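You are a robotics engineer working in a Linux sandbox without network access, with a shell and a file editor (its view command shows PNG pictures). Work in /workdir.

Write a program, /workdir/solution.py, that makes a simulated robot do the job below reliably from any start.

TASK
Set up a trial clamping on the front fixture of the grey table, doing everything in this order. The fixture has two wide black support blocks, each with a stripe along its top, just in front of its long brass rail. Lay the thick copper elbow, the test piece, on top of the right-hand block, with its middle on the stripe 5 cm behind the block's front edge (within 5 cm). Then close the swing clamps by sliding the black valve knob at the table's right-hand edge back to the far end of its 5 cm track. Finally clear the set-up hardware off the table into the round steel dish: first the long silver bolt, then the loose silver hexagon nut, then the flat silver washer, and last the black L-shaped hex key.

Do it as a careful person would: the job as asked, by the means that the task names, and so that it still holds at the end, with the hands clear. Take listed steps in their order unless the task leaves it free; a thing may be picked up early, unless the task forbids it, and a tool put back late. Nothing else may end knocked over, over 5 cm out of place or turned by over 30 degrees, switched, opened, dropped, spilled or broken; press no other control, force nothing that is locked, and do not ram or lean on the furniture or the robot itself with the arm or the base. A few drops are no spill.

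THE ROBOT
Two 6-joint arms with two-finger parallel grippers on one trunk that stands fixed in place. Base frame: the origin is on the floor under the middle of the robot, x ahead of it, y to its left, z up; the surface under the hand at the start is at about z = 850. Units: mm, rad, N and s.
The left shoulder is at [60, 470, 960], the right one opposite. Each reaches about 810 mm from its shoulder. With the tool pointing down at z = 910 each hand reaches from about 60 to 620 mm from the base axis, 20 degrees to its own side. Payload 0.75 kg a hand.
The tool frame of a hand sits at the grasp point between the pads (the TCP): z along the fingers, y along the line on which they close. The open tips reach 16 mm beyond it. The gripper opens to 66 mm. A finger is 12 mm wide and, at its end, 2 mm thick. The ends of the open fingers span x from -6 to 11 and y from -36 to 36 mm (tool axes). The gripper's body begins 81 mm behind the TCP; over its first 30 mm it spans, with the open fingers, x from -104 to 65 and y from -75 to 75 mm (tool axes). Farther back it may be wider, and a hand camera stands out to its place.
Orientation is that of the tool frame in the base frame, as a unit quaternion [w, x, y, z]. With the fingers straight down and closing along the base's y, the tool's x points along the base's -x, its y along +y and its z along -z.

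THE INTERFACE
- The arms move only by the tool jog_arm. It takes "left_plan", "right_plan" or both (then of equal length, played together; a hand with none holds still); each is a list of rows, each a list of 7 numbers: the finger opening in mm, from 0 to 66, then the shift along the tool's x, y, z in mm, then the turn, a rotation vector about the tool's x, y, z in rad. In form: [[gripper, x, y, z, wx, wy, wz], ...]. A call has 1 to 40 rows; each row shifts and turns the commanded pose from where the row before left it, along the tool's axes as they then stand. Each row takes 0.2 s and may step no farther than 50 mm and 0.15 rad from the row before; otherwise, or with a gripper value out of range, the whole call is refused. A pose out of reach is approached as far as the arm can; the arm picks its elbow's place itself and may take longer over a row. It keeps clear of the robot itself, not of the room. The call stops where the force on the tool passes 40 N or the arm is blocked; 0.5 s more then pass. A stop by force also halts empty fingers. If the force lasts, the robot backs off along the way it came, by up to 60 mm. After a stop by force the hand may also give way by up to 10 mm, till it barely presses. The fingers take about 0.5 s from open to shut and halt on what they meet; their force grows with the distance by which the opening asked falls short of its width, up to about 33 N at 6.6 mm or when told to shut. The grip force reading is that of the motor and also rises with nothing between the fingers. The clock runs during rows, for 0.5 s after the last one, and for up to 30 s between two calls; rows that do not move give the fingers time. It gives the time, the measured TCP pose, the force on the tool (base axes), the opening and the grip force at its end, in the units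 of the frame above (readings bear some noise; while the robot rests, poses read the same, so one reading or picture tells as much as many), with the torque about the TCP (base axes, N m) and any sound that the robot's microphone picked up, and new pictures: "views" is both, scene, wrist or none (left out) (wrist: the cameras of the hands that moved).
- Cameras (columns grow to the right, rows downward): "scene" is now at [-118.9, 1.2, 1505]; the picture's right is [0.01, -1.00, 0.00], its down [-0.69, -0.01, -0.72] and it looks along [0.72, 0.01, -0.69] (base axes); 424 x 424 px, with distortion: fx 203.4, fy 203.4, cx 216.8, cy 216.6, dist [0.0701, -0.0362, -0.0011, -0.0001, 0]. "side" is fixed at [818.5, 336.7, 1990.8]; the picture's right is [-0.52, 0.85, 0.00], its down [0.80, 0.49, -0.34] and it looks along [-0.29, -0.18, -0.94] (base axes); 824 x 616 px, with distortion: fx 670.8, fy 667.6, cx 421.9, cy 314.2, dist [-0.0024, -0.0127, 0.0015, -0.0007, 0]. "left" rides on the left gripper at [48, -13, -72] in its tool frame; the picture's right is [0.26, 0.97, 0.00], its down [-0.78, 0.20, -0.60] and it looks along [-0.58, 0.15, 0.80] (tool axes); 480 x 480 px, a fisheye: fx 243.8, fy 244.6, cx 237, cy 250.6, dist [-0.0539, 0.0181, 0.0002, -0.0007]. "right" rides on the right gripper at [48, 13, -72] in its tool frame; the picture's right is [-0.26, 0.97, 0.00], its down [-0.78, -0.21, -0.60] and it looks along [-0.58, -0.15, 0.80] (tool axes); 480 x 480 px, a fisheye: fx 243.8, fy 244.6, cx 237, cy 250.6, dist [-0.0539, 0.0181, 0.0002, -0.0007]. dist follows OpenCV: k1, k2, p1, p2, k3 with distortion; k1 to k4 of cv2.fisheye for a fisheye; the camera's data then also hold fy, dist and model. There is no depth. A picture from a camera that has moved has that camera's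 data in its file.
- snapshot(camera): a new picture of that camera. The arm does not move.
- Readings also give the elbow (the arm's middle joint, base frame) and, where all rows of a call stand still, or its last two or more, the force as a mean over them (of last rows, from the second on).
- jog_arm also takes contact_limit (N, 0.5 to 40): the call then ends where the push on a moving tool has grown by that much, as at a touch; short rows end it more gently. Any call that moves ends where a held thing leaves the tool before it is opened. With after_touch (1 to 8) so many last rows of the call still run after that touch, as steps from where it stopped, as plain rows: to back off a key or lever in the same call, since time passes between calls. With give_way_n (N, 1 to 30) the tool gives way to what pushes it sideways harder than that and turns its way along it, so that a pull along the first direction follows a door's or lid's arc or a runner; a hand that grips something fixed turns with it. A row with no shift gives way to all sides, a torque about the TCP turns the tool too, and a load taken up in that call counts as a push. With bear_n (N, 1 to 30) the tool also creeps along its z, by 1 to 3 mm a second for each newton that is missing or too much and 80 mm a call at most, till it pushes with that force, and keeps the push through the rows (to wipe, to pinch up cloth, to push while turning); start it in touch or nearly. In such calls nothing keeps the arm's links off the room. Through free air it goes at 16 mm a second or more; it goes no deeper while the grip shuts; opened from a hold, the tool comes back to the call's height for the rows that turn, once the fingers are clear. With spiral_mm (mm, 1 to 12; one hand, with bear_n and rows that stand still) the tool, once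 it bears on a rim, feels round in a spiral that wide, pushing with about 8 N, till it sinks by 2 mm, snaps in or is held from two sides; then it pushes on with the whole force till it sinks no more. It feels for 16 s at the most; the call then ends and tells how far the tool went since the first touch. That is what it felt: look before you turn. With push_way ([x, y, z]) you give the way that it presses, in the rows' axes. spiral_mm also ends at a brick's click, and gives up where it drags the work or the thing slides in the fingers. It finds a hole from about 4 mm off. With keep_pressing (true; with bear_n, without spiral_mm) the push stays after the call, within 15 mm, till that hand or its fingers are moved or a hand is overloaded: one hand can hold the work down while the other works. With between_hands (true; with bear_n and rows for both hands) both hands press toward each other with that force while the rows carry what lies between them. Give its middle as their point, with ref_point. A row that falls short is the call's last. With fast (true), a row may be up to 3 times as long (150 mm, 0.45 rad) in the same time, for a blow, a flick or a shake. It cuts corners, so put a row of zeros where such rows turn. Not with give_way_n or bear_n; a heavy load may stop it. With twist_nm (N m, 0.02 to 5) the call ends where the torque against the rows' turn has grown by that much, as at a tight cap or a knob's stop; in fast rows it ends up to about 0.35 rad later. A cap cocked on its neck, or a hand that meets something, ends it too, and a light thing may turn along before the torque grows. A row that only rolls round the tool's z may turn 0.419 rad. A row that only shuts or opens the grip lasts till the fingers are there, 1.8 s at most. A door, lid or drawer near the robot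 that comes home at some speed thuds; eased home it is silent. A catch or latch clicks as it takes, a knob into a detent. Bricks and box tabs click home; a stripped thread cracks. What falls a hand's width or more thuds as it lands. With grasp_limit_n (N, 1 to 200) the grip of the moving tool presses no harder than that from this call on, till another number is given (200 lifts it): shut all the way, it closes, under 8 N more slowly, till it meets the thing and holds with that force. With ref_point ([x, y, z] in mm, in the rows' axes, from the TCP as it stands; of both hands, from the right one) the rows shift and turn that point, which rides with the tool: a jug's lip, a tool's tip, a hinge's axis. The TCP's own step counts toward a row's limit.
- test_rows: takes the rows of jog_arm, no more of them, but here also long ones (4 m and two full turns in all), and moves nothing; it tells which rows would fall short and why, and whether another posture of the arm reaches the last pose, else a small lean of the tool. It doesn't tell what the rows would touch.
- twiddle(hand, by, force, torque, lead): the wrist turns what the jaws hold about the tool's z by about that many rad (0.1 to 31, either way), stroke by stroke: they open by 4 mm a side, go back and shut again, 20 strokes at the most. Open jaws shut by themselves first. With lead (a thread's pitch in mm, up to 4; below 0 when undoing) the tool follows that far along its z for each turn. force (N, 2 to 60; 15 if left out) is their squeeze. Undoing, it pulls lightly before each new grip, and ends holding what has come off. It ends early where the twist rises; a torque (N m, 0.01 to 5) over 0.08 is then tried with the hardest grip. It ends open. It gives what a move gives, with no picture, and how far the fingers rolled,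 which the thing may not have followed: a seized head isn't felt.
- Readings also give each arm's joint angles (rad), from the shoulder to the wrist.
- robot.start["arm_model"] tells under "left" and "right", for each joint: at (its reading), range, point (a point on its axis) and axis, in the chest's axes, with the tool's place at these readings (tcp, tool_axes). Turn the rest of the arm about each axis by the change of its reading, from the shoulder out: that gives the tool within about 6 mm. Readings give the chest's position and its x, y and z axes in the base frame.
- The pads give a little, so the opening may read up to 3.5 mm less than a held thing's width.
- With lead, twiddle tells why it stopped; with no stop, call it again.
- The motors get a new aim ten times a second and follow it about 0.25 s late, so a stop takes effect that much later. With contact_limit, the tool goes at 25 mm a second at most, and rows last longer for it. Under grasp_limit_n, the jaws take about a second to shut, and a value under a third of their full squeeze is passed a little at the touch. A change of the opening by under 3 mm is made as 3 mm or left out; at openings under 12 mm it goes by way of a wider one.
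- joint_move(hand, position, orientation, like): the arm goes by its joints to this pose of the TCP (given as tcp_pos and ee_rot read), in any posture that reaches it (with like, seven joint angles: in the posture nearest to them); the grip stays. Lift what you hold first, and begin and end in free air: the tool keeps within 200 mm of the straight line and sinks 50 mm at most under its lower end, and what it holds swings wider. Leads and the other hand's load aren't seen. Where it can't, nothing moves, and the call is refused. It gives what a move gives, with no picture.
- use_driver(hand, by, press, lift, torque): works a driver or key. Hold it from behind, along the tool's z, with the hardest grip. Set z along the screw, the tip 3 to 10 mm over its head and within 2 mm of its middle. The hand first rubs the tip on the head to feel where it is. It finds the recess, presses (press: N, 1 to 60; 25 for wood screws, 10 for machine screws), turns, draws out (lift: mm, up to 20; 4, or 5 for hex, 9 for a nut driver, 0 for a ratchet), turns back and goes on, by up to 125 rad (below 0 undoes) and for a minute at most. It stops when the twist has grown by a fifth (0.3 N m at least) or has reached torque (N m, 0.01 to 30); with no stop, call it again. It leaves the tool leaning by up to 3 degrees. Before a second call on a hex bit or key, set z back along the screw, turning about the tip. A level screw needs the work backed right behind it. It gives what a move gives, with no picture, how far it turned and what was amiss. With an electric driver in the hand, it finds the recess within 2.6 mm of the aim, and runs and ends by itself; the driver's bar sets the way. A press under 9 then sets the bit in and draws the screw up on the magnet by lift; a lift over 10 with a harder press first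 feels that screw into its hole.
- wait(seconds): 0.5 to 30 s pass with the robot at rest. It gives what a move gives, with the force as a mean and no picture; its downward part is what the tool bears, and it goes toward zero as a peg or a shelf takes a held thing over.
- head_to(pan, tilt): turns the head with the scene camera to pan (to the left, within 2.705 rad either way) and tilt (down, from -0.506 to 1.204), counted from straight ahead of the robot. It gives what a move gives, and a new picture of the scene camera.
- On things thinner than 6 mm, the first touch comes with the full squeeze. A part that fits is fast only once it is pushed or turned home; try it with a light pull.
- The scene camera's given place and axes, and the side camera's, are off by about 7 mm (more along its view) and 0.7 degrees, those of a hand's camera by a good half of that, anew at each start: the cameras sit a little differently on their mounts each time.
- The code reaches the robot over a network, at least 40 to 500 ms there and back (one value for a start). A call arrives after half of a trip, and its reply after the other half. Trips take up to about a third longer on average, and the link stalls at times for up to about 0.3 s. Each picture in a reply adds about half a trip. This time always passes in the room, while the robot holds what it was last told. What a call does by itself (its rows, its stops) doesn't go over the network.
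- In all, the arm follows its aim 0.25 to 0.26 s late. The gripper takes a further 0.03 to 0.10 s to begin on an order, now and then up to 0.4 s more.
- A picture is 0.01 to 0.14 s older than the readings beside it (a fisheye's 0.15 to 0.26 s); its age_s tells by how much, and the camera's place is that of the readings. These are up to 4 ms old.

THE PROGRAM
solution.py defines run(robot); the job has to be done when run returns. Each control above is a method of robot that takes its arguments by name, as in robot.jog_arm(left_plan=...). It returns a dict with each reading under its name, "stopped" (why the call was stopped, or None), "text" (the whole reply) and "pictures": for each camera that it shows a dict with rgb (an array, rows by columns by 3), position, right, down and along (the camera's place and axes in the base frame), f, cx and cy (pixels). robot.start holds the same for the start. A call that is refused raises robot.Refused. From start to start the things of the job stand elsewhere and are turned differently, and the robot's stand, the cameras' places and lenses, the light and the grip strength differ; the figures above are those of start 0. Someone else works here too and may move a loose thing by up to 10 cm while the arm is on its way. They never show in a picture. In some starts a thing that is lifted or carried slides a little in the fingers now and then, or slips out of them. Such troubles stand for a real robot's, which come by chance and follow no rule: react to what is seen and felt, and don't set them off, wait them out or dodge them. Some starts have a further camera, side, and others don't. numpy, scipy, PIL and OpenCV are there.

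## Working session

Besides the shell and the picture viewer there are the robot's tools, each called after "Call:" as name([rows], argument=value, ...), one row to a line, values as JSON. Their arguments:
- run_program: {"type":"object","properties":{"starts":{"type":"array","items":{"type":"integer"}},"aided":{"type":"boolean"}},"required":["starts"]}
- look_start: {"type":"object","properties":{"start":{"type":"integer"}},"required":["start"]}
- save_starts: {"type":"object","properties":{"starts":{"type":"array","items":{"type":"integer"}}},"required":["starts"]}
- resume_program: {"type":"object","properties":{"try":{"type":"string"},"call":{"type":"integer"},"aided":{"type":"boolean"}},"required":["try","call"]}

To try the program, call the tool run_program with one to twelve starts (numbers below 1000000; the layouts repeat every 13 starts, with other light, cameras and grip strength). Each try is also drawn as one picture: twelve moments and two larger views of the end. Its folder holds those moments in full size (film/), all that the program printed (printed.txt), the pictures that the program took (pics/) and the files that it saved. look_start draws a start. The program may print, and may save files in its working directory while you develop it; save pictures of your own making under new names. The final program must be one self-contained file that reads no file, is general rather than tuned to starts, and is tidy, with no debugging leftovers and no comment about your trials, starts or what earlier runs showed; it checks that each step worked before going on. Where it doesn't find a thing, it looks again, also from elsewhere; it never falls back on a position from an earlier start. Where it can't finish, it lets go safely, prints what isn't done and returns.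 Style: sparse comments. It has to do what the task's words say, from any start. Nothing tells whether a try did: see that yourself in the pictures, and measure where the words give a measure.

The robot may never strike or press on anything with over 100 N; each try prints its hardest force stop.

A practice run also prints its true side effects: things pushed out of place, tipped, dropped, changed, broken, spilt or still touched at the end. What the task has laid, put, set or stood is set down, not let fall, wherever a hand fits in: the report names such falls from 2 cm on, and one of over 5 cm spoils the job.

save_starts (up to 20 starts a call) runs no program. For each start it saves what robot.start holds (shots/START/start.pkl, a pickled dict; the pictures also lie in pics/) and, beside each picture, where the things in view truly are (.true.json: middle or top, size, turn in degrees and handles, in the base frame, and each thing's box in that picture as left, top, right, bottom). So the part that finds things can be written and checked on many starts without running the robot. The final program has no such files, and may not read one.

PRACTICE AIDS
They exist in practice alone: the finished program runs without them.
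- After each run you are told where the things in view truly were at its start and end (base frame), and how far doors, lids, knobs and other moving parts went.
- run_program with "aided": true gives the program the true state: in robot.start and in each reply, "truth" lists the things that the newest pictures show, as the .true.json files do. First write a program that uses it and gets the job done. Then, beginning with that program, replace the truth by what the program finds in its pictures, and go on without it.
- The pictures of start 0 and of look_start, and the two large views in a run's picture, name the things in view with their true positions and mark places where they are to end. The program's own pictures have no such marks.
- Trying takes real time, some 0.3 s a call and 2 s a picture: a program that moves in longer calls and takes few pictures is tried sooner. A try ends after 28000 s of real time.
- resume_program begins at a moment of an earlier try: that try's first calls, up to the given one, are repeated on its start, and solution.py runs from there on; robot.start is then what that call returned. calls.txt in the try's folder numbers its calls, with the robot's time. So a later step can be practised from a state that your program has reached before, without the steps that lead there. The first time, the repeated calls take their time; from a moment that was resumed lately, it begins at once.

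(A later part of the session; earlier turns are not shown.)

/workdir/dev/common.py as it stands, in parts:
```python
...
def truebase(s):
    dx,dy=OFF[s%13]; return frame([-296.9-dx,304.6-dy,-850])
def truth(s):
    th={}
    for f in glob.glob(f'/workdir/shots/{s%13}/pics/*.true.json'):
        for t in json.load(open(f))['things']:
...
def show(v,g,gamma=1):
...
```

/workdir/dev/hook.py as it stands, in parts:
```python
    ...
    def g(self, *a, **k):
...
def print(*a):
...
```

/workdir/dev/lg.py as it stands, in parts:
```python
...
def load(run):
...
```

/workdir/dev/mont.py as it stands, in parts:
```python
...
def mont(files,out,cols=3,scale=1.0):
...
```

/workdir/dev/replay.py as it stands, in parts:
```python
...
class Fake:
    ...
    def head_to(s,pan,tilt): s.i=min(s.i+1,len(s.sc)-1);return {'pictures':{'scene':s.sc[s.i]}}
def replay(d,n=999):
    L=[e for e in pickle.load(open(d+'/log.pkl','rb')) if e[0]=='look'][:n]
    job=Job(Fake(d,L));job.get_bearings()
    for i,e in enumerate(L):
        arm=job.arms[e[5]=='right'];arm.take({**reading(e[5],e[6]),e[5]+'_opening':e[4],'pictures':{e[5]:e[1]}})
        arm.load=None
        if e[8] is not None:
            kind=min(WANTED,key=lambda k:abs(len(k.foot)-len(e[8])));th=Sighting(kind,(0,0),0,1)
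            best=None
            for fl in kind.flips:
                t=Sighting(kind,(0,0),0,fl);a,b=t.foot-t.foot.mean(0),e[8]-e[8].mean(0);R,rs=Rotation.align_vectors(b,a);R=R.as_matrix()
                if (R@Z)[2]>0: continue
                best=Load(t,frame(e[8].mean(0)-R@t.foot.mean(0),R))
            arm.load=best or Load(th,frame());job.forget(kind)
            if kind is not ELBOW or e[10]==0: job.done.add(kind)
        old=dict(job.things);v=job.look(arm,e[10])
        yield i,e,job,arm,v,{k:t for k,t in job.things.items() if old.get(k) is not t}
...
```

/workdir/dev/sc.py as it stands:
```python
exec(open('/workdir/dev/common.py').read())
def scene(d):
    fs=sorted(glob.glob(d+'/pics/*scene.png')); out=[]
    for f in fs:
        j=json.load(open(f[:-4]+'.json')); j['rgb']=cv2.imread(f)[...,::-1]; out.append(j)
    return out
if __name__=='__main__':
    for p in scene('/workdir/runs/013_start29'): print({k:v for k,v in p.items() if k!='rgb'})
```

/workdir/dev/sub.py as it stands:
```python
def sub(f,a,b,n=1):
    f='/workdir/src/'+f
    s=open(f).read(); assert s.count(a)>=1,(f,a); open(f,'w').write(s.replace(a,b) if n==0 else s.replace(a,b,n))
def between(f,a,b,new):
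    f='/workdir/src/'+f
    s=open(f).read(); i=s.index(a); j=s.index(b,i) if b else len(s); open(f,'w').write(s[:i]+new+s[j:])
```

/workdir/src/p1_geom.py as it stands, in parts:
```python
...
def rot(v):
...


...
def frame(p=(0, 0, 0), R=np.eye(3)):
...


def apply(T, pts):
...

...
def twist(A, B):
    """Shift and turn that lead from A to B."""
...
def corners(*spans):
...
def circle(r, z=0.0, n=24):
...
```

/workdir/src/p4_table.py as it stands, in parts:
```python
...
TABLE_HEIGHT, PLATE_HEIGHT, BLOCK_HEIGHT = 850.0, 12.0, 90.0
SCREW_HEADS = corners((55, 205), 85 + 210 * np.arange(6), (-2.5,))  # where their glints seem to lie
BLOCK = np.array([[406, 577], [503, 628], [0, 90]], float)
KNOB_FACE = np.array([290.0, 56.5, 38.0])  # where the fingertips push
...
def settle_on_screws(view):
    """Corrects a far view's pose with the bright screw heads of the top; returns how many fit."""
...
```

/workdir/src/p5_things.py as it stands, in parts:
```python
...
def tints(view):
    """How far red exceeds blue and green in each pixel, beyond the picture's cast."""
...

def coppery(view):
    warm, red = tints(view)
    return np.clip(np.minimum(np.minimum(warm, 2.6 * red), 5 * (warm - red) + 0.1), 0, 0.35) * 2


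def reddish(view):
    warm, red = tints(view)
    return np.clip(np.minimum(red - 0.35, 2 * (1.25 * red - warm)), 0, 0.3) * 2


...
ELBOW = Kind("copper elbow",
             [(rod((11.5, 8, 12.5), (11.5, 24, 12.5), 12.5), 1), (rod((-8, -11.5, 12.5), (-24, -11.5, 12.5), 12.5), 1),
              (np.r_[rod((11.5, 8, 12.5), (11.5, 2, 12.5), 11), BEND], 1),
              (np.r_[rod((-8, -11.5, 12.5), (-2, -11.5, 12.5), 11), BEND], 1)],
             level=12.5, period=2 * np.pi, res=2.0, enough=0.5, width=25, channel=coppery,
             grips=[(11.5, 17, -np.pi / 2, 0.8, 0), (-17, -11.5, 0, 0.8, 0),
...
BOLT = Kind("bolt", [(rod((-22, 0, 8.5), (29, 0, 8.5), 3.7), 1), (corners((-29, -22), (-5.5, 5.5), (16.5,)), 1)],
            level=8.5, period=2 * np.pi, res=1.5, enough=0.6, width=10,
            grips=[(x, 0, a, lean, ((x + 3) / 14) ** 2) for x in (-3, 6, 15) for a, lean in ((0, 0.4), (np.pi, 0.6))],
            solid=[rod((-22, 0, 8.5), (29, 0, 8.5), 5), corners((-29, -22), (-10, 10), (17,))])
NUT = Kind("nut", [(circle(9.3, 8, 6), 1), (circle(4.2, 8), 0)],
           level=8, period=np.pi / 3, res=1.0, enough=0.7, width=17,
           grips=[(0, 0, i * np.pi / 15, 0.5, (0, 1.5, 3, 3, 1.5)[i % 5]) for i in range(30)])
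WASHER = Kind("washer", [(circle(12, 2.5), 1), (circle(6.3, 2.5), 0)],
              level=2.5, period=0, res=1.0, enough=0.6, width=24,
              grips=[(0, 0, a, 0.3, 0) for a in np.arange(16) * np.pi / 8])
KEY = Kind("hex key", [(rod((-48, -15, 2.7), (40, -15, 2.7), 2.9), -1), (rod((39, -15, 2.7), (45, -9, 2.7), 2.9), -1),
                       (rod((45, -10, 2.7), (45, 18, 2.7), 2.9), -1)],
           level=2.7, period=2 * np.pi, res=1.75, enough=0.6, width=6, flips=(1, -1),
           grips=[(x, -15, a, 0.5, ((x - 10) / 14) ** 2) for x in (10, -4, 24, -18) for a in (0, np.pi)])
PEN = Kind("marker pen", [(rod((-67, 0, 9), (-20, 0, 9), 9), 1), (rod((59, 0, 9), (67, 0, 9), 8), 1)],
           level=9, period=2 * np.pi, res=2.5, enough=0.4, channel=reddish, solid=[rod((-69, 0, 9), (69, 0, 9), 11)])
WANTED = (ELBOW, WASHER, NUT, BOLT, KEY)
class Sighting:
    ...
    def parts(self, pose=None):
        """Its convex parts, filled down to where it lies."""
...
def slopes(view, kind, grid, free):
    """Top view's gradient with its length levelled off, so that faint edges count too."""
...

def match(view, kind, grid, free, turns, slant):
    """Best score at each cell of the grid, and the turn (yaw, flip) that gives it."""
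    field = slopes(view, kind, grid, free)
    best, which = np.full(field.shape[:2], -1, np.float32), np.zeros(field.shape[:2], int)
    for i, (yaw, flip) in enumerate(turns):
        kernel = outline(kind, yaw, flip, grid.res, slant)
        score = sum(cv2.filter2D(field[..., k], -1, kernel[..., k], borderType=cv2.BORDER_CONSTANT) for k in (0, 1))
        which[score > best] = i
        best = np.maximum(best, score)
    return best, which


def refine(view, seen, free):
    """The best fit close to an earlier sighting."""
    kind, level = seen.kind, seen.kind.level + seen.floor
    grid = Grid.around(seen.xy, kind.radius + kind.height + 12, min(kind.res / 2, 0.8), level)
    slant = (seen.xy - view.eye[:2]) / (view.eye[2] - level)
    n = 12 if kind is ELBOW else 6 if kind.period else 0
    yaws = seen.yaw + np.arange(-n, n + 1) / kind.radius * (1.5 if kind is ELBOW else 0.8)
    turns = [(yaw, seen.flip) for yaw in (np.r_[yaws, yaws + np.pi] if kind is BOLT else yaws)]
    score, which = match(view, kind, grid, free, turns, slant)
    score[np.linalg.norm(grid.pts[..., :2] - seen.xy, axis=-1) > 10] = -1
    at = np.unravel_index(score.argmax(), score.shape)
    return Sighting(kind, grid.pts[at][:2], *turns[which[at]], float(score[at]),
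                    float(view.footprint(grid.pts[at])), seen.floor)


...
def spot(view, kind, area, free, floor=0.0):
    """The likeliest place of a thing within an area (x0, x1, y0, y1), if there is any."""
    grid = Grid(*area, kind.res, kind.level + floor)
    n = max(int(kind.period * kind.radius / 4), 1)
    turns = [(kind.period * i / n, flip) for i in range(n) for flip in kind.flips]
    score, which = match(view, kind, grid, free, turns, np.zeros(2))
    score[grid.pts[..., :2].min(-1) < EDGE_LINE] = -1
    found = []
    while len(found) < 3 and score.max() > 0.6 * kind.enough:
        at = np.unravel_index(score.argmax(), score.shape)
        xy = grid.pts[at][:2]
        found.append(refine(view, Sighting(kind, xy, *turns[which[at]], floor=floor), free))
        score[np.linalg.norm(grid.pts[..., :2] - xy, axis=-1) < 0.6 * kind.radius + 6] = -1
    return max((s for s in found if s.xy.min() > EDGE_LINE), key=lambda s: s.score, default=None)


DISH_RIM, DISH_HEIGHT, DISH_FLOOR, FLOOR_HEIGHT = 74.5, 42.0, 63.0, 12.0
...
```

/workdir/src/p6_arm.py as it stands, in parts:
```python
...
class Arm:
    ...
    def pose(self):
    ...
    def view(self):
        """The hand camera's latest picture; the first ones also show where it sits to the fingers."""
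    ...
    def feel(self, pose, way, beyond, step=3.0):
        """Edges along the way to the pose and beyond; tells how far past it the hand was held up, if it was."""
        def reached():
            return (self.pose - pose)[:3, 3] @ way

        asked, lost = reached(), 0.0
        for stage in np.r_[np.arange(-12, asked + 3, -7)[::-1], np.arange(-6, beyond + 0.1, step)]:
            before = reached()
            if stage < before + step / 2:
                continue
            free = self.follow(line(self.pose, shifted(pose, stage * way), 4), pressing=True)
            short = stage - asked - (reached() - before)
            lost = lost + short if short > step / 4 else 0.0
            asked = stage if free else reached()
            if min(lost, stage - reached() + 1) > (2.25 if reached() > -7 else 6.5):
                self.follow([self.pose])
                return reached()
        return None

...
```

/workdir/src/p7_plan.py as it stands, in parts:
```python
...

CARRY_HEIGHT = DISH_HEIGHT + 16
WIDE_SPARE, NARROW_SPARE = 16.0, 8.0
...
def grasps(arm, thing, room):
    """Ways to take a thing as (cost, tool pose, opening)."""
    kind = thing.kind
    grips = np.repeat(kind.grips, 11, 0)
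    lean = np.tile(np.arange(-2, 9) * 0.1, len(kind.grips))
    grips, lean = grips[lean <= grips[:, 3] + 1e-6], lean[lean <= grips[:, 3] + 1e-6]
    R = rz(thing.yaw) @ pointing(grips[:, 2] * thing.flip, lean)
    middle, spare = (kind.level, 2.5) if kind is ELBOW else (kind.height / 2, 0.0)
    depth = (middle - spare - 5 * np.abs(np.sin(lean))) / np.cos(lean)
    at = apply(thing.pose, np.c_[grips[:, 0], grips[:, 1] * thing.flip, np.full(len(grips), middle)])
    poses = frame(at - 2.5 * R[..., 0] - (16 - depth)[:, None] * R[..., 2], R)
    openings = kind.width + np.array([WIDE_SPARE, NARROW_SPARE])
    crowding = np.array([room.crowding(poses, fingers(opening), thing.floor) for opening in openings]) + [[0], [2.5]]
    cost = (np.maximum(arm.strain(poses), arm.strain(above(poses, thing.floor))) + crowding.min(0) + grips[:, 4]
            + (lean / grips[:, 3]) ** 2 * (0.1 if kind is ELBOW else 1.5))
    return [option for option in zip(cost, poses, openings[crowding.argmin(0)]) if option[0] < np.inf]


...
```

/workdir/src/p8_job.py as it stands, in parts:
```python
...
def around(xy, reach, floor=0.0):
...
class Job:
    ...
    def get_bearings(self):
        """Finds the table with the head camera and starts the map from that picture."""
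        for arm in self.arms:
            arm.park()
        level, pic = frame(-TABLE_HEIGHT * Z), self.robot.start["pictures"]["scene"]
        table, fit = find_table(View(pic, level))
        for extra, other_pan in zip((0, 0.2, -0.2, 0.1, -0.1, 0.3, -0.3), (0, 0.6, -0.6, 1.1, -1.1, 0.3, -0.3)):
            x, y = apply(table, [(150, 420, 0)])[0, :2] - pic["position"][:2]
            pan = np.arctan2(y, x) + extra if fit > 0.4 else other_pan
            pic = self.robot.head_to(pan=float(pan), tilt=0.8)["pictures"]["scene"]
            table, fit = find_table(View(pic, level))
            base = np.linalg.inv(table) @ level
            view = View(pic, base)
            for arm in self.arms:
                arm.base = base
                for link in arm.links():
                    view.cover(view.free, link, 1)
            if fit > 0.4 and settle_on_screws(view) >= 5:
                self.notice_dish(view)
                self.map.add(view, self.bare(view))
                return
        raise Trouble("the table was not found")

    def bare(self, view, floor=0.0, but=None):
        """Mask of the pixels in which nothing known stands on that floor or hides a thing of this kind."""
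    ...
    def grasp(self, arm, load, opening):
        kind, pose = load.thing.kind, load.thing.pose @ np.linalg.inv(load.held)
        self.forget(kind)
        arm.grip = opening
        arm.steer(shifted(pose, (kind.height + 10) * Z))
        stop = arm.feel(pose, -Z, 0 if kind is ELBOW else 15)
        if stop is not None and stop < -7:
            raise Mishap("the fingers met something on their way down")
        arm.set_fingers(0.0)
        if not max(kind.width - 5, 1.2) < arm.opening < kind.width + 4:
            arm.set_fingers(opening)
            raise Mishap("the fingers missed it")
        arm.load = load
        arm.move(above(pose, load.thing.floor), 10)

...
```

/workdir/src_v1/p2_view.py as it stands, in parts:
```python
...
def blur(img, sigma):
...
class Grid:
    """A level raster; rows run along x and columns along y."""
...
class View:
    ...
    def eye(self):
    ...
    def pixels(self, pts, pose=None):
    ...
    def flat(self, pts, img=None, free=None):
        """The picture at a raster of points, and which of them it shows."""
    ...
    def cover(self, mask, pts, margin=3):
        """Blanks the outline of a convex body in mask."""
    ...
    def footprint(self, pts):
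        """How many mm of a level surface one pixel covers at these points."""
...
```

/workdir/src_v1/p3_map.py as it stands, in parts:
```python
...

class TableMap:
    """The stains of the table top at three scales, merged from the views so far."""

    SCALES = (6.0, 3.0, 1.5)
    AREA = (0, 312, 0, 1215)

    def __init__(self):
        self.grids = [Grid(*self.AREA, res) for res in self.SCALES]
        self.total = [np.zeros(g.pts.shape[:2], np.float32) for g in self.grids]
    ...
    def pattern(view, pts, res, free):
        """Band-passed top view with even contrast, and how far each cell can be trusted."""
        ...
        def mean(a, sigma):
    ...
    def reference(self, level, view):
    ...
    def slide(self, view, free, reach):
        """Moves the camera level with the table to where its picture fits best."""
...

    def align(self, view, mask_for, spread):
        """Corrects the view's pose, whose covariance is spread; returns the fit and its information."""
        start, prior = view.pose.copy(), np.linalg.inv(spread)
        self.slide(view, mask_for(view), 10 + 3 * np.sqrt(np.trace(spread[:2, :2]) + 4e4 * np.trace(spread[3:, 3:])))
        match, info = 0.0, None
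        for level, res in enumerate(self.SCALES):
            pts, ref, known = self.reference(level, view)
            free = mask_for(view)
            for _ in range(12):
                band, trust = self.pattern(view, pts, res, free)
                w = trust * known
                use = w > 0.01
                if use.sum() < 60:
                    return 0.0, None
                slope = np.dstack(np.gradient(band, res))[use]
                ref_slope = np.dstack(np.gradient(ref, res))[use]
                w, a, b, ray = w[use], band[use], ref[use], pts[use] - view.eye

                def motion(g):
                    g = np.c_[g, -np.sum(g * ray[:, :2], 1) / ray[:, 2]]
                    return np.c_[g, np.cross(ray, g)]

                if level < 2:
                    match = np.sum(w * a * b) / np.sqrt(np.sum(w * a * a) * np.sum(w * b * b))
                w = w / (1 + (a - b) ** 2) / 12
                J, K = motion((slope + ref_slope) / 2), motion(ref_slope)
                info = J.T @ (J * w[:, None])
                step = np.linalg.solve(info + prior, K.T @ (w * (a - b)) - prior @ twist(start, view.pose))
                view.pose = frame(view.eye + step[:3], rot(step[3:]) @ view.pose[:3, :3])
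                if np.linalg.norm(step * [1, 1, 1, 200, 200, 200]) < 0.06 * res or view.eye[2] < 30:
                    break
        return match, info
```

```bash
cd /workdir && python - <<'E'
exec(open('/workdir/dev/sub.py').read())
between('p3_map.py','    def align(self','XXXX' if 0 else None,'''    def align(self, view, mask_for, spread):
        """Corrects the view's pose, whose covariance is spread; returns the fit and its information."""
        start, prior = view.pose.copy(), np.linalg.inv(spread)
        self.slide(view, mask_for(view), 10 + 3 * np.sqrt(np.trace(spread[:2, :2]) + 4e4 * np.trace(spread[3:, 3:])))
        match, info = 0.0, None
        for level, res in enumerate(self.SCALES):
            pts, ref, known = self.reference(level, view)
            free = mask_for(view)
            heads, sights = screws_in_sight(view, free, SCREW_HEADS if level else (), 6 * res)
            for _ in range(12):
                band, trust = self.pattern(view, pts, res, free)
                use = trust * known > 0.01
                if use.sum() < 60:
                    return 0.0, None
                w, a, b, rays = (trust * known)[use], band[use], ref[use], pts[use] - view.eye
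                if level < 2:
                    match = np.sum(w * a * b) / np.sqrt(np.sum(w * a * a) * np.sum(w * b * b))
                w = w / (1 + (a - b) ** 2) / 12
                slope, ref_slope = (np.dstack(np.gradient(img, res))[use] for img in (band, ref))
                J, K = glide(rays, (slope + ref_slope) / 2), glide(rays, ref_slope)
                info, pull = J.T @ (J * w[:, None]), K.T @ (w * (a - b))
                for head, sight in zip(heads, sights):
                    ray = view.pose[:3, :3] @ sight
                    ray *= (head[2] - view.eye[2]) / ray[2]
                    off, J = (head - view.eye - ray)[:2], glide(np.array([ray, ray]), np.eye(2))
                    w = SCREW_WEIGHT / (1 + off @ off / (SCREW_TOL * res * res) ** 2)
                    info, pull = info + w * J.T @ J, pull + w * J.T @ off
                step = np.linalg.solve(info + prior, pull - prior @ twist(start, view.pose))
                view.pose = frame(view.eye + step[:3], rot(step[3:]) @ view.pose[:3, :3])
                if np.linalg.norm(step * [1, 1, 1, 200, 200, 200]) < 0.06 * res or view.eye[2] < 30:
                    break
        return match, info
''')
sub('p3_map.py','''class TableMap:''','''SCREW_HEADS = corners((53, 203), 85 + 210 * np.arange(6), (0.5,))
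SCREW_WEIGHT, SCREW_TOL = 3.0, 1.0


def screws_in_sight(view, free, heads, reach):
    """Those of the top's screw heads that show as bright discs near their places, and the ways to them."""
    found, sights = [], []
    for head in heads:
        grid = Grid.around(head, reach + 10, 0.5, head[2])
        img, seen = view.flat(grid.pts, None, free)
        if view.footprint(head) > 2.5 or not seen.any():
            continue
        offsets = np.round(circle(17, n=12)[:, :2]).astype(int)
        ground = np.where(seen, blur(img, 2), 9)
        score = np.where(seen, blur(img, 5), 0) - np.max([np.roll(ground, d, (0, 1)) for d in offsets], 0)
        score[np.linalg.norm(grid.pts - head, axis=-1) > reach] = 0
        if score.max() > 0.07:
            near = np.linalg.norm(grid.pts - grid.pts[score == score.max()][0], axis=-1) < 8
            w = np.clip(img[near] - np.median(img[~near]) - 0.3 * score.max(), 0, 0.4 * score.max())
            found.append(head)
            sights.append((w @ grid.pts[near] / (w.sum() + 1e-9) - view.eye) @ view.pose[:3, :3])
    return found, sights


def glide(rays, ways):
    """How far the points where the rays meet the table move along these level ways as the camera shifts and turns."""
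    ways = np.c_[ways, -np.sum(ways * rays[:, :2], 1) / rays[:, 2]]
    return np.c_[ways, np.cross(rays, ways)]


class TableMap:''')
sub('p4_table.py','SCREW_HEADS = corners((55, 205), 85 + 210 * np.arange(6), (-2.5,))  # where their glints seem to lie\n','')
E
cat > dev/scr2.py <<'E'
exec(open('/workdir/dev/lg.py').read().split("if __name__")[0])
for s in (20,21,22,23,24,25,26,27,28,29,30,31):
    V=[v for v in load('013_start%d'%s) if v.tag=='look' and v.extra[4]==0];E=[];n=[]
    for i,v in enumerate(V):
        fr=v.free.copy()
        if v.extra[3] is not None: v.cover(fr,np.r_[circle(DISH_RIM + 3, DISH_HEIGHT, 16), circle(68, 0, 16)] + np.r_[v.extra[3], 0])
        H,S=screws_in_sight(v,fr,SCREW_HEADS,18);n.append(len(H))
        for h,d in zip(H,S): E.append((v.eye+v.pose[:3,:3]@d-h)[:2])
    E=np.array(E);m=np.median(E,0);print(s,n[:22],m,'mad',np.median(abs(E-m),0),'out>4',(np.linalg.norm(E-m,axis=1)>4).sum(),'/',len(E))
E
python dev/scr2.py
```

```text
20 [3, 4, 4, 2, 1, 1, 1, 2, 1, 0, 0, 1, 0, 0, 1, 2, 2, 3, 0, 1] [ 0.2 -0.5] mad [0.9 0.8] out>4 1 / 29
21 [3, 3, 3, 4, 3, 3, 3, 3, 1, 1, 1, 2, 1, 2, 2, 1, 4, 1, 2, 2, 3, 3] [ 0.4 -0.3] mad [1.  0.8] out>4 8 / 53
22 [3, 3, 3, 3, 2, 3, 2, 2, 1, 2, 3, 0, 1, 1, 4, 4, 3, 3, 4, 3, 3, 3] [0.  0.9] mad [1.  1.1] out>4 28 / 128
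23 [2, 2, 3, 4, 4, 2, 2, 2] [0.7 0.4] mad [1.  0.7] out>4 3 / 21
24 [3, 4, 4, 4, 3, 2, 2, 1, 1, 0, 2, 2, 0, 1, 2, 1, 1, 3, 3, 1, 3, 0] [ 2.7 -1.9] mad [1.6 2.2] out>4 16 / 43
25 [2, 1, 2, 3, 1, 1, 1, 0, 0, 0, 2, 1, 1, 1, 0, 0, 2, 3, 1, 1] [ 0.8 -1.3] mad [1.3 0.5] out>4 3 / 23
26 [3, 3, 3, 2, 3, 3, 2, 3, 1, 1, 3, 1, 2, 2, 2, 2, 2, 2, 2, 3, 4, 3] [ 1.5 -0.6] mad [1.1 0.9] out>4 15 / 114
27 [3, 4, 4, 4, 5, 1, 2, 3, 1, 1, 2, 2, 1, 1, 1, 1, 1, 2, 2, 2, 2, 0] [1.  0.2] mad [1.2 1.1] out>4 11 / 45
28 [2, 2, 3, 4, 2, 3, 3, 3, 1, 1, 1, 1, 1, 1, 1, 2, 1] [ 0.2 -0.6] mad [1.3 1.8] out>4 7 / 32
29 [2, 3, 2, 1, 1, 1, 1, 3, 3, 1, 2, 1, 3, 2, 3, 2, 3, 1, 1, 2, 3, 2] [ 1.4 -3.3] mad [2.2 3.8] out>4 30 / 54
30 [3, 4, 4, 4, 2, 2, 2, 1, 2, 2, 1, 3, 3, 3, 0, 0, 1, 3, 3, 4, 1, 1] [1.4 0.2] mad [0.7 0.8] out>4 3 / 49
31 [3, 4, 4, 4, 2, 4, 2, 2, 2, 2, 1, 1, 1, 2, 2, 3, 2, 2, 2, 0, 0] [ 2.  -0.9] mad [1.1 0.5] out>4 3 / 45
```

```bash
cd /workdir && python - <<'E'
exec(open('/workdir/dev/sub.py').read())
sub('p8_job.py','settle_on_screws(view) >= 5','settle_on_screws(view) >= 4')
s=open('/workdir/dev/replay.py').read()
s=s.replace("NAMES={","exec(os.environ.get('SET',''))\nNAMES={").replace("    job=Job(Fake(d,L));job.get_bearings()","    job=Job(Fake(d,L));job.get_bearings();global spot\n    if os.environ.get('FAST'): job.fast=1")
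s=s.replace("def replay(","""_notice=Job.notice
def _n(s,view,kind,floor):
    if not hasattr(s,'fast') or (kind is not PEN and (kind in s.things or s.i<5)): _notice(s,view,kind,floor)
Job.notice=_n
def replay(""").replace("        arm=job.arms[","        job.i=i;arm=job.arms[")
open('/workdir/dev/replay.py','w').write(s)
E
export OMP_NUM_THREADS=1 OPENBLAS_NUM_THREADS=1 FAST=1; R=013_start2[02349],013_start31,010_start3,010_start10; for w in 0 3 20; do echo W $w; SET="SCREW_WEIGHT=$w" python dev/replay.py $R 26; done
```

```text
W 0
010_start10 n10 mean [ 1.4 -2.1] sd [1.4 1.7] max 6.6 z  
/010_start3 n20 mean [ 6.  -0.6] sd [4.5 2.5] max 12.2 z -1>-2 0>-1 6>3 6>3 
013_start20 n22 mean [-0.5 -0.2] sd [0.9 1.7] max 3.5 z -1>-2 2>1 1>0 1>0 
013_start22 n18 mean [2.3 2. ] sd [1.1 1.4] max 5.2 z -1>-2 -1>-2 -2>-2 
013_start23 n4 mean [-0.3  0.8] sd [0.9 0.5] max 1.9 z  
013_start24 n16 mean [ 2.  -0.2] sd [1.4 1.3] max 5.4 z -0>-1 -1>-1 0>-1 1>0 
013_start29 n26 mean [-0.9 -2.9] sd [2.2 6.5] max 14.4 z -1>-1 -0>-1 
013_start31 n22 mean [1.7 0.7] sd [1. 2.] max 7.0 z -1>-1 -1>-2 -1>-1 -1>-1 
W 3
010_start10 n10 mean [-0.4 -0.9] sd [0.8 1.7] max 4.9 z  
/010_start3 n20 mean [0.5 1.1] sd [1.3 0.4] max 4.2 z -1>-2 0>-2 6>-1 6>-1 
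013_start20 n22 mean [ 0. -0.] sd [0.8 1.3] max 2.4 z -1>-2 2>-1 1>1 1>1 
013_start22 n18 mean [-0.4  0.5] sd [0.8 0.9] max 1.9 z -1>-1 -1>-1 -2>-0 
013_start23 n4 mean [-0.9  0.6] sd [1.1 0.9] max 2.7 z  
013_start24 n16 mean [0.2 1.2] sd [1.8 1.1] max 5.8 z -0>-1 -1>-1 0>-2 1>-2 
013_start29 n25 mean [-0.4  0.9] sd [1.1 0.5] max 3.4 z -1>-2 -0>-2 
013_start31 n22 mean [-0.1  1.4] sd [0.5 1.4] max 6.4 z -1>-2 -1>-2 -1>-1 -1>-1 
W 20
010_start10 n11 mean [-1.1 -1.3] sd [1.3 1.5] max 5.6 z  
/010_start3 n20 mean [-0.5  0.6] sd [1.8 0.7] max 5.0 z -1>-3 0>-2 6>-4 6>-3 
013_start20 n22 mean [-0. -0.] sd [1.  1.2] max 2.9 z -1>-3 2>-1 1>1 1>1 
013_start22 n18 mean [-0.8  0.4] sd [0.9 0.7] max 3.0 z -1>-1 -1>-1 -2>-1 
013_start23 n4 mean [-1.2  0.1] sd [1.3 0.9] max 2.7 z  
013_start24 n16 mean [-0.5  0.9] sd [2.  1.1] max 5.8 z -0>-1 -1>-2 0>0 1>-5 
013_start29 n25 mean [-0.7  0.9] sd [1.5 0.7] max 4.2 z -1>-2 -0>-2 
013_start31 n22 mean [-0.8  1.3] sd [0.9 1.2] max 5.3 z -1>-3 -1>-2 -1>-2 -1>-1 
```

```bash
cd /workdir && sed -i 's/SCREW_WEIGHT, SCREW_TOL = 3.0, 1.0\n//' src/p3_map.py && python - <<'E'
exec(open('/workdir/dev/sub.py').read())
sub('p3_map.py','SCREW_WEIGHT, SCREW_TOL = 3.0, 1.0\n','')
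sub('p3_map.py','w = SCREW_WEIGHT / (1 + off @ off / (SCREW_TOL * res * res) ** 2)','w = 3 / (1 + off @ off / res ** 4)')
E
cat > dev/el.py <<'E'
exec(open('/workdir/dev/lg.py').read().split("if __name__")[0])
C=[(23,6,108,558,0),(23,7,108,558,0),(23,9,444,550,90),(23,10,444,550,90),(20,5,452,551,90),(25,2,84,654,0),(26,2,42,663,0),(29,9,459,548,90),(31,3,114,617,0),(21,4,61,700,0)]
rows=[[],[],[],[]]
for s,i,x,y,f in C:
    v=[v for v in load('013_start%d'%s) if v.tag=='look'][i];g=Grid.around((x,y),48,.6,f+12.5)
    rows[0].append(show(v,g));w,r=tints(v)
    for k,im in enumerate((coppery(v)/.7,w/.8+.1,r/.4+.1)):
        o=np.clip(255*v.flat(g.pts,im.astype(np.float32))[0][::-1,::-1],0,255).astype(np.uint8);rows[k+1].append(np.dstack([o]*3))
mont(sum(rows,[]),'/workdir/v/a.png',len(C),1)
E
python dev/el.py
```

```text
(no output)
```

View /workdir/v/a.png

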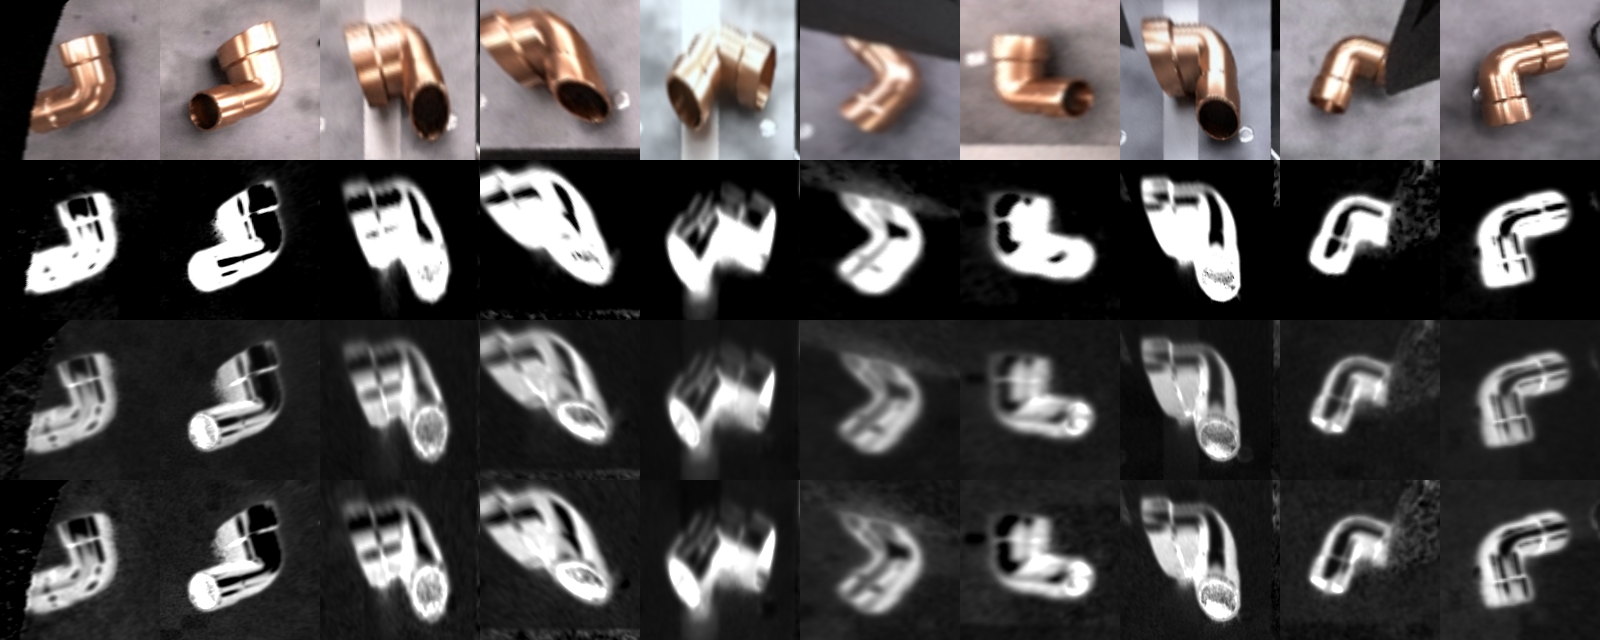

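```bash
cd /workdir && cat > dev/el2.py <<'E'
exec(open('/workdir/dev/lg.py').read().split("if __name__")[0])
FIN={20:(749,347,61),21:(750,250,76),22:(650,648,-2),23:(741,-155,15),24:(747,246,75),25:(737,248,-19),26:(743,248,92),27:(747,298,94),28:(745,248,90),29:(646,749,3),30:(745,297,89),31:(741,252,-2)}
D=[]
job=Job.__new__(Job);job.things={}
for d in sorted(glob.glob('/workdir/runs/013_*')+glob.glob('/workdir/runs/008_*')):
    s=int(d.split('start')[-1]);V=[v for v in load(d.split('/')[-1]) if v.tag=='look'];c,yaw=truth(s)['copper elbow']
    held=[i for i,v in enumerate(V) if v.extra[2] is not None]
    for i,v in enumerate(V):
        job.dish=v.extra[3]
        if i<held[0] and (s,i) not in((22,3),(22,4),(22,5),(29,5),(29,6),(31,5),(31,6)) and s%13!=3 and (s>13 or i<5): T=(c[:2],yaw,0.)
        elif s in FIN and len(v.extra)>4 and v.extra[4]==90 and v.extra[2] is None and (s!=29 or i==11): T=(apply(truebase(s),[(*FIN[s][:2],0)])[0,:2],np.radians(FIN[s][2]),90.)
        elif i>held[0]+3 and i%3==0 and (len(v.extra)<5 or v.extra[4]==0) and v.extra[2] is None and s>13: T=None
        else: continue
        fl=T[2] if T else 0.;free=job.bare(v,fl,but=ELBOW)
        if T:
            t=Sighting(ELBOW,T[0],T[1],1,floor=fl)
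            if v.flat(np.concatenate(t.parts())[None],None,free)[1].mean()<.8 or v.footprint(t.pose[:3,3])>1.6: continue
        D.append((s,i,v,T,free,fl))
def ev(name):
    P,N,bad=[],[],[]
    for s,i,v,T,free,fl in D:
        h=v.eye[2]-fl;area=around(v.eye[:2]+.5*h*v.pose[:2,2],max(1.1*h,140),fl)
        f=spot(v,ELBOW,area,free,fl)
        if T is None: N.append(f.score if f else 0);continue
        e=(np.linalg.norm(f.xy-T[0]),abs(np.degrees((f.yaw-T[1]+np.pi)%(2*np.pi)-np.pi)),f.score,fl) if f else (99,99,0,fl)
        P.append(e)
        if e[0]>6 or e[1]>9 or e[2]<.58: bad.append('%d.%d:%.0f/%.0f/%.2f'%(s,i,*e[:3]))
    P=np.array(P);print(name,len(P),len(N),'med err %.1f ang %.1f score %.2f'%tuple(np.median(P[:,:3],0)),'block',np.median(P[P[:,3]>0,:3],0)*[1,1,100],'neg',(np.sort(N)[-4:]*100),' '.join(bad),flush=True)
if __name__=='__main__':
    ev('now')
    def base(view):
        warm,red=tints(view);return np.clip(np.minimum(np.minimum(warm, 2.6 * red), 5 * (warm - red) + 0.1), 0, 0.35) * 2
    disc=lambda n:cv2.getStructuringElement(cv2.MORPH_ELLIPSE,(n,n))
    def c1(view): return cv2.morphologyEx(base(view),cv2.MORPH_CLOSE,disc(11))
    def c2(view):
        b=base(view);g=np.clip((blur(view.rgb[...,0],.7)-235)/15,0,1)*.7
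        return np.maximum(b,np.minimum(g,cv2.dilate(b,disc(15))))
    def c3(view):
        warm,red=tints(view);g=np.clip((blur(view.rgb[...,0],.7)-235)/15,0,1)
        return np.maximum(base(view),g*np.clip(10*(warm-.02),0,.7))
    def c4(view): return cv2.morphologyEx(c3(view),cv2.MORPH_CLOSE,disc(9))
    for c in(c1,c2,c3,c4): ELBOW.channel=c;ev(c.__name__)
E
python - <<'E'
exec(open('/workdir/dev/sub.py').read())
sub('p5_things.py','''    score, which = match(view, kind, grid, free, turns, np.zeros(2))''','''    score, which = match(view, kind, grid, free, turns, grid.pts.mean((0, 1)))''')
sub('p5_things.py','''def match(view, kind, grid, free, turns, slant):
    """Best score at each cell of the grid, and the turn (yaw, flip) that gives it."""
    field = slopes(view, kind, grid, free)
''','''def match(view, kind, grid, free, turns):
    """Best score at each cell of the grid, and the turn (yaw, flip) that gives it."""
    field, ray = slopes(view, kind, grid, free), grid.pts.mean((0, 1)) - view.eye
''')
sub('p5_things.py','grid.res, slant)\n        score','grid.res, -ray[:2] / ray[2])\n        score')
sub('p5_things.py','turns, grid.pts.mean((0, 1)))','turns)')
sub('p5_things.py','    slant = (seen.xy - view.eye[:2]) / (view.eye[2] - level)\n','')
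sub('p5_things.py','match(view, kind, grid, free, turns, slant)','match(view, kind, grid, free, turns)')
sub('p5_things.py','''    kind, level = seen.kind, seen.kind.level + seen.floor
    grid = Grid.around(seen.xy, kind.radius + kind.height + 12, min(kind.res / 2, 0.8), level)''','''    kind = seen.kind
    grid = Grid.around(seen.xy, kind.radius + kind.height + 12, min(kind.res / 2, 0.8), kind.level + seen.floor)''')
E
time python dev/el2.py
```

```text
now 51 63 med err 3.0 ang 1.7 score 0.73 block [ 2.6  1.2 72.8] neg [33.9 34.7 34.9 37.2] 11.4:38/0/0.82 5.3:3/5/0.54 6.3:6/5/0.77 23.6:1/8/0.51 23.7:5/10/0.50 23.10:11/19/0.62 26.2:4/12/0.60 31.3:5/6/0.58
c1 51 63 med err 2.9 ang 1.8 score 0.78 block [ 2.6  1.1 77.9] neg [35.5 36.8 37.5 39.2] 11.4:39/0/0.83 5.3:2/2/0.57 6.3:6/5/0.80 23.6:1/6/0.52 23.7:4/3/0.51 23.10:12/17/0.61 31.3:4/3/0.58 31.4:6/4/0.82
c2 51 63 med err 3.0 ang 1.6 score 0.78 block [ 3.2  1.2 73.7] neg [33.9 34.7 35.8 38.1] 11.4:38/0/0.82 4.4:6/4/0.78 5.3:3/5/0.55 6.3:6/5/0.79 23.6:2/1/0.57 23.10:11/18/0.61 25.5:2/10/0.68 31.4:6/4/0.84
c3 51 63 med err 2.9 ang 1.4 score 0.77 block [ 2.9  1.1 76.2] neg [33.9 34.7 36.2 37.3] 11.4:38/0/0.82 5.3:3/5/0.55 6.3:6/5/0.79 23.6:1/3/0.52 23.7:4/0/0.53 23.10:11/18/0.62 31.4:6/4/0.84
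c4 51 63 med err 2.6 ang 1.4 score 0.79 block [ 2.6  1.2 78.7] neg [35.4 36.7 37.2 38.9] 11.4:39/0/0.83 5.3:2/2/0.57 6.3:6/5/0.80 23.6:1/3/0.54 23.7:3/0/0.55 23.10:12/17/0.61 31.4:6/4/0.83
real	2m33.928s
user	2m33.267s
sys	0m0.663s
```

```bash
cd /workdir && python - <<'E'
exec(open('/workdir/dev/sub.py').read())
between('p5_things.py','def coppery','def reddish','''def coppery(view):
    warm, red = tints(view)
    tint = np.minimum(np.minimum(warm, 2.6 * red), 5 * (warm - red) + 0.1)
    glare = np.clip((blur(view.rgb[..., 0], 0.7) - 235) / 15, 0, 1) * np.clip(5 * warm - 0.1, 0, 0.35)
    patchy = 2 * np.clip(tint, glare, 0.35)
    return cv2.morphologyEx(patchy, cv2.MORPH_CLOSE, cv2.getStructuringElement(cv2.MORPH_ELLIPSE, (9, 9)))


''')
sub('p5_things.py','res=2.0, enough=0.5,','res=2.0, enough=0.48,')
sub('p5_things.py','n = 12 if kind is ELBOW else 6 if kind.period else 0','n = {ELBOW: 12, NUT: 3, WASHER: 0}.get(kind, 6)')
sub('p6_arm.py','(2.25 if reached() > -7 else 6.5)','(1.5 * step if reached() > -7 else 6.5)')
sub('p7_plan.py','''    middle, spare = (kind.level, 2.5) if kind is ELBOW else (kind.height / 2, 0.0)
    depth = (middle - spare - 5''','''    middle = kind.height / 2
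    depth = (middle - 5''')
sub('p8_job.py','arm.feel(pose, -Z, 0 if kind is ELBOW else 15)','arm.feel(pose, -Z, 15)')
sub('p7_plan.py','CARRY_HEIGHT = DISH_HEIGHT + 16','CARRY_HEIGHT = DISH_HEIGHT + 13')
E
grep -h 'shut 1[3-9]' runs/0{08,10,13}*/dev.txt | awk '{print $2}' | sort | uniq -c | tr '\n' ' '
cat > dev/ws.py <<'E'
exec(open('/workdir/dev/lg.py').read().split("if __name__")[0])
V=[v for v in load('013_start26') if v.tag=='look'];ims=[]
for i in (18,19,20,22,23,28,29,39,40):
    v=V[i];d=np.r_[v.extra[3],0];out=[]
    for rim,foot,m in ((3,68,1),(1,62,1),(0,58,1),(0,58,0)):
        free=v.free.copy();v.cover(free,np.r_[circle(DISH_RIM+rim,DISH_HEIGHT,24),circle(foot,0,24)]+d,m)
        f=spot(v,WASHER,around((52,407),40),free);out.append('%s %.2f'%(f.xy,f.score) if f else '-')
    print(i,d,out)
    o=cv2.resize(v.rgb[...,::-1].astype(np.uint8),None,fx=3,fy=3,interpolation=cv2.INTER_CUBIC)
    for p in v.pixels(np.r_[circle(DISH_RIM,DISH_HEIGHT,48),circle(62,0,48)]+d)[0]: cv2.circle(o,tuple(((p+.5)*3).astype(int).tolist()),1,(0,0,255),-1)
    c=(v.pixels(np.array([[52.,407,0]]))[0][0]*3).astype(int);ims.append(o[max(c[1]-150,0):c[1]+150,max(c[0]-150,0):c[0]+150][::-1,::-1])
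mont([ims[k] for k in (0,2,4,5,8)],'/workdir/v/a.png',5,1)
E
python dev/ws.py
```

```text
      1 13.6       1 14.4       4 15.3      12 15.4       2 15.5       2 15.6       3 17.4       1 17.6       2 17.7 18 [109. 362.   0.] ['[ 52.5 409. ] 0.55', '[ 52.5 409. ] 0.71', '[ 53.  408.5] 0.73', '[ 53.  408.5] 0.74']
19 [109. 362.   0.] ['-', '-', '-', '-']
20 [109. 362.   0.] ['-', '[ 53.  408.5] 0.60', '[ 53.  408.5] 0.68', '[ 53.  408.5] 0.74']
22 [109. 362.   0.] ['-', '-', '-', '-']
23 [109. 362.   0.] ['[ 53.5 409. ] 0.51', '[ 53.5 409. ] 0.59', '[ 53.5 409. ] 0.64', '[ 53.5 409. ] 0.70']
28 [109. 362.   0.] ['[ 53.5 409. ] 0.47', '[ 53.5 409. ] 0.69', '[ 53.5 409. ] 0.77', '[ 53.5 409. ] 0.81']
29 [109. 362.   0.] ['-', '-', '[ 52.  407.5] 0.44', '[ 52. 408.] 0.48']
39 [110. 362.   0.] ['-', '-', '-', '-']
40 [110. 362.   0.] ['[ 53.5 409. ] 0.52', '[ 53.5 408.5] 0.71', '[ 53.5 409. ] 0.81', '[ 53.5 409. ] 0.81']
```

View /workdir/v/a.png

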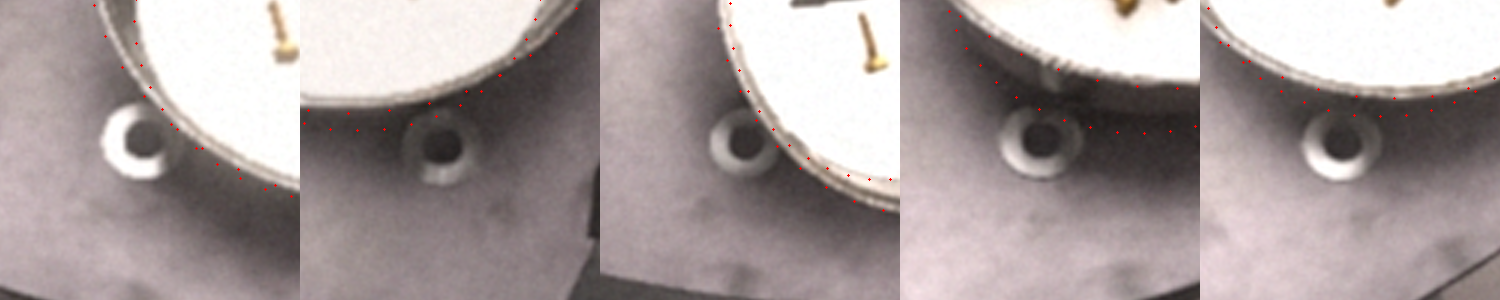

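```bash
cd /workdir && cat > dev/ind.py <<'E'
exec(open('/workdir/dev/lg.py').read().split("if __name__")[0])
FIN={20:[(475,33),(457,-4),(436,77),(414,30)],21:[(404,102),(355,127),(440,136),(393,154)],22:[(323,381),(374,412),(289,405),(328,434)],24:[(531,0),(510,-33),(487,46),(472,-8)],25:[(380,-8),(415,-55),(461,-20),(435,9)],26:[(408,18),(449,63),None,(403,76)],27:[(487,-81),(522,-40),(438,-62),(482,-22)],30:[(444,46),(431,0),(503,48),(470,1)],31:[(487,-76),(442,-49),(462,-25),(495,-27)]}
def twice(g):
    z=g[...,0]+1j*g[...,1];z=z*z/(abs(z)+1e-9);return np.dstack([z.real,z.imag]).astype(np.float32)
_s,_o=slopes,outline
if 'signed' not in sys.argv:
    slopes=lambda *a:twice(_s(*a));outline=lambda *a:twice(_o(*a))
KS=(BOLT,NUT,WASHER,KEY)
def one(s):
    R={k:[] for k in range(4)}
    V=[v for v in load('013_start%d'%s) if v.tag=='look'];last={}
    for i,v in enumerate(V):
        if v.extra[2] is not None: last[min(WANTED,key=lambda k:abs(len(k.foot)-len(v.extra[2])))]=i
    for i,v in enumerate(V):
        if v.extra[3] is None or v.extra[4] or v.extra[2] is not None: continue
        d=np.r_[v.extra[3],0];out=np.ones_like(v.free);v.cover(out,circle(DISH_RIM-3,DISH_HEIGHT)+d,1);o2=np.ones_like(v.free);v.cover(o2,circle(DISH_FLOOR+2,FLOOR_HEIGHT+3)+d,1)
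        free=v.free*(1-out)*(1-o2);g=Grid.around(d,44,4,12);sh=v.flat(g.pts+0,None,free)[1].mean()
        if v.footprint(d)>1.25 or sh<.5: continue
        for k,kind in enumerate(KS):
            grid=Grid.around(d,75,kind.res,kind.level+12);n=max(int(kind.period*kind.radius/4),1)
            turns=[(kind.period*j/n,f) for j in range(n) for f in kind.flips];sc,wh=match(v,kind,grid,free,turns);at=np.unravel_index(sc.argmax(),sc.shape)
            f=refine(v,Sighting(kind,grid.pts[at][:2],*turns[wh[at]],floor=12),free)
            there=FIN[s][k] is not None and i>last.get(kind,99)
            if there:
                p=apply(truebase(s),[(*FIN[s][k],0)])[0,:2]
                if v.flat(Grid.around(p,10,2,14).pts,None,free)[1].mean()<.9: continue
                R[k].append((1 if np.linalg.norm(f.xy-p)<8 else 2,f.score,s,i))
            else: R[k].append((0,f.score,s,i))
    return R
if __name__=='__main__':
    from multiprocessing import Pool
    cv2.setNumThreads(1)
    A=Pool(2).map(one,FIN)
    for k in range(4):
        r=sum((a[k] for a in A),[]);f=lambda c:' '.join('%d'%(100*x) for x in sorted(e[1] for e in r if e[0]==c))
        print(KS[k].name,'\n hit',f(1),'\n miss',f(2),'\n neg',f(0)[-60:])
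E
export OMP_NUM_THREADS=1 OPENBLAS_NUM_THREADS=1; time python dev/ind.py; python - <<'E'
exec(open('/workdir/dev/common.py').read())
for s in range(13):
    th=truth(s);d=th['screw dish'][0][:2]
    print(s,{k.name[0]:int(np.linalg.norm(apply(Sighting(k,th[k.name][0][:2],th[k.name][1],1).pose,k.foot)[:,:2]-d,axis=1).min()) for k in WANTED if k.name in th},d)
E
```

```text
bolt 
 hit 41 41 43 43 44 45 47 48 50 50 50 53 55 55 55 55 56 56 56 58 60 61 62 62 63 64 64 65 66 66 66 67 67 67 67 69 69 69 69 71 71 72 72 72 73 73 73 73 75 76 
 miss 33 45 52 53 58 65 
 neg 26 27 28 28 30 30 37 37 39 40 41 48
nut 
 hit 38 44 48 48 49 50 50 51 51 51 52 53 54 55 56 57 57 58 58 60 60 60 60 61 62 62 64 65 65 66 67 69 70 71 72 77 80 82 82 
 miss 37 45 49 51 59 
 neg  25 26 26 27 28 29 29 30 30 31 32 32 33 33 35 35 37 37 38 39
washer 
 hit 37 41 57 60 67 68 70 71 72 73 79 
 miss 21 33 33 38 38 40 42 43 43 43 47 47 50 52 
 neg  35 35 36 36 36 37 37 38 38 38 38 40 40 41 42 42 44 45 52 53
hex key 
 hit 65 65 65 72 73 77 78 
 miss  
 neg  40 41 42 43 43 43 44 44 44 45 45 45 46 46 47 47 49 49 50 60
0 {'c': 287, 'w': 127, 'n': 138, 'b': 256, 'h': 128} [109.1 359.6]
1 {'c': 322, 'w': 160, 'n': 152, 'b': 117, 'h': 117} [180.1 211.6]
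2 {'c': 287, 'w': 184, 'n': 158, 'b': 208, 'h': 154} [ 93.1 340.6]
3 {'c': 294, 'w': 217, 'n': 215, 'b': 190, 'h': 141} [ 61.1 355.6]
4 {'c': 343, 'w': 162, 'n': 238, 'b': 180, 'h': 168} [171.1 272.6]
5 {'c': 328, 'w': 141, 'n': 143, 'b': 196, 'h': 180} [187.1 264.6]
6 {'c': 194, 'w': 160, 'n': 112, 'b': 228, 'h': 166} [110.1 383.6]
7 {'c': 279, 'w': 108, 'n': 213, 'b': 118, 'h': 158} [139.1 235.6]
8 {'c': 239, 'w': 85, 'n': 318, 'b': 229, 'h': 135} [ 97.1 439.6]
9 {'c': 374, 'w': 236, 'n': 146, 'b': 194, 'h': 141} [133.1 322.6]
10 {'c': 262, 'w': 197, 'n': 95, 'b': 208, 'h': 134} [ 93.1 277.6]
11 {'c': 338, 'w': 133, 'n': 254, 'b': 166, 'h': 252} [192.1 308.6]
12 {'c': 342, 'w': 213, 'n': 127, 'b': 140, 'h': 138} [126.1 293.6]
real	0m27.767s
user	0m53.190s
sys	0m0.378s
```

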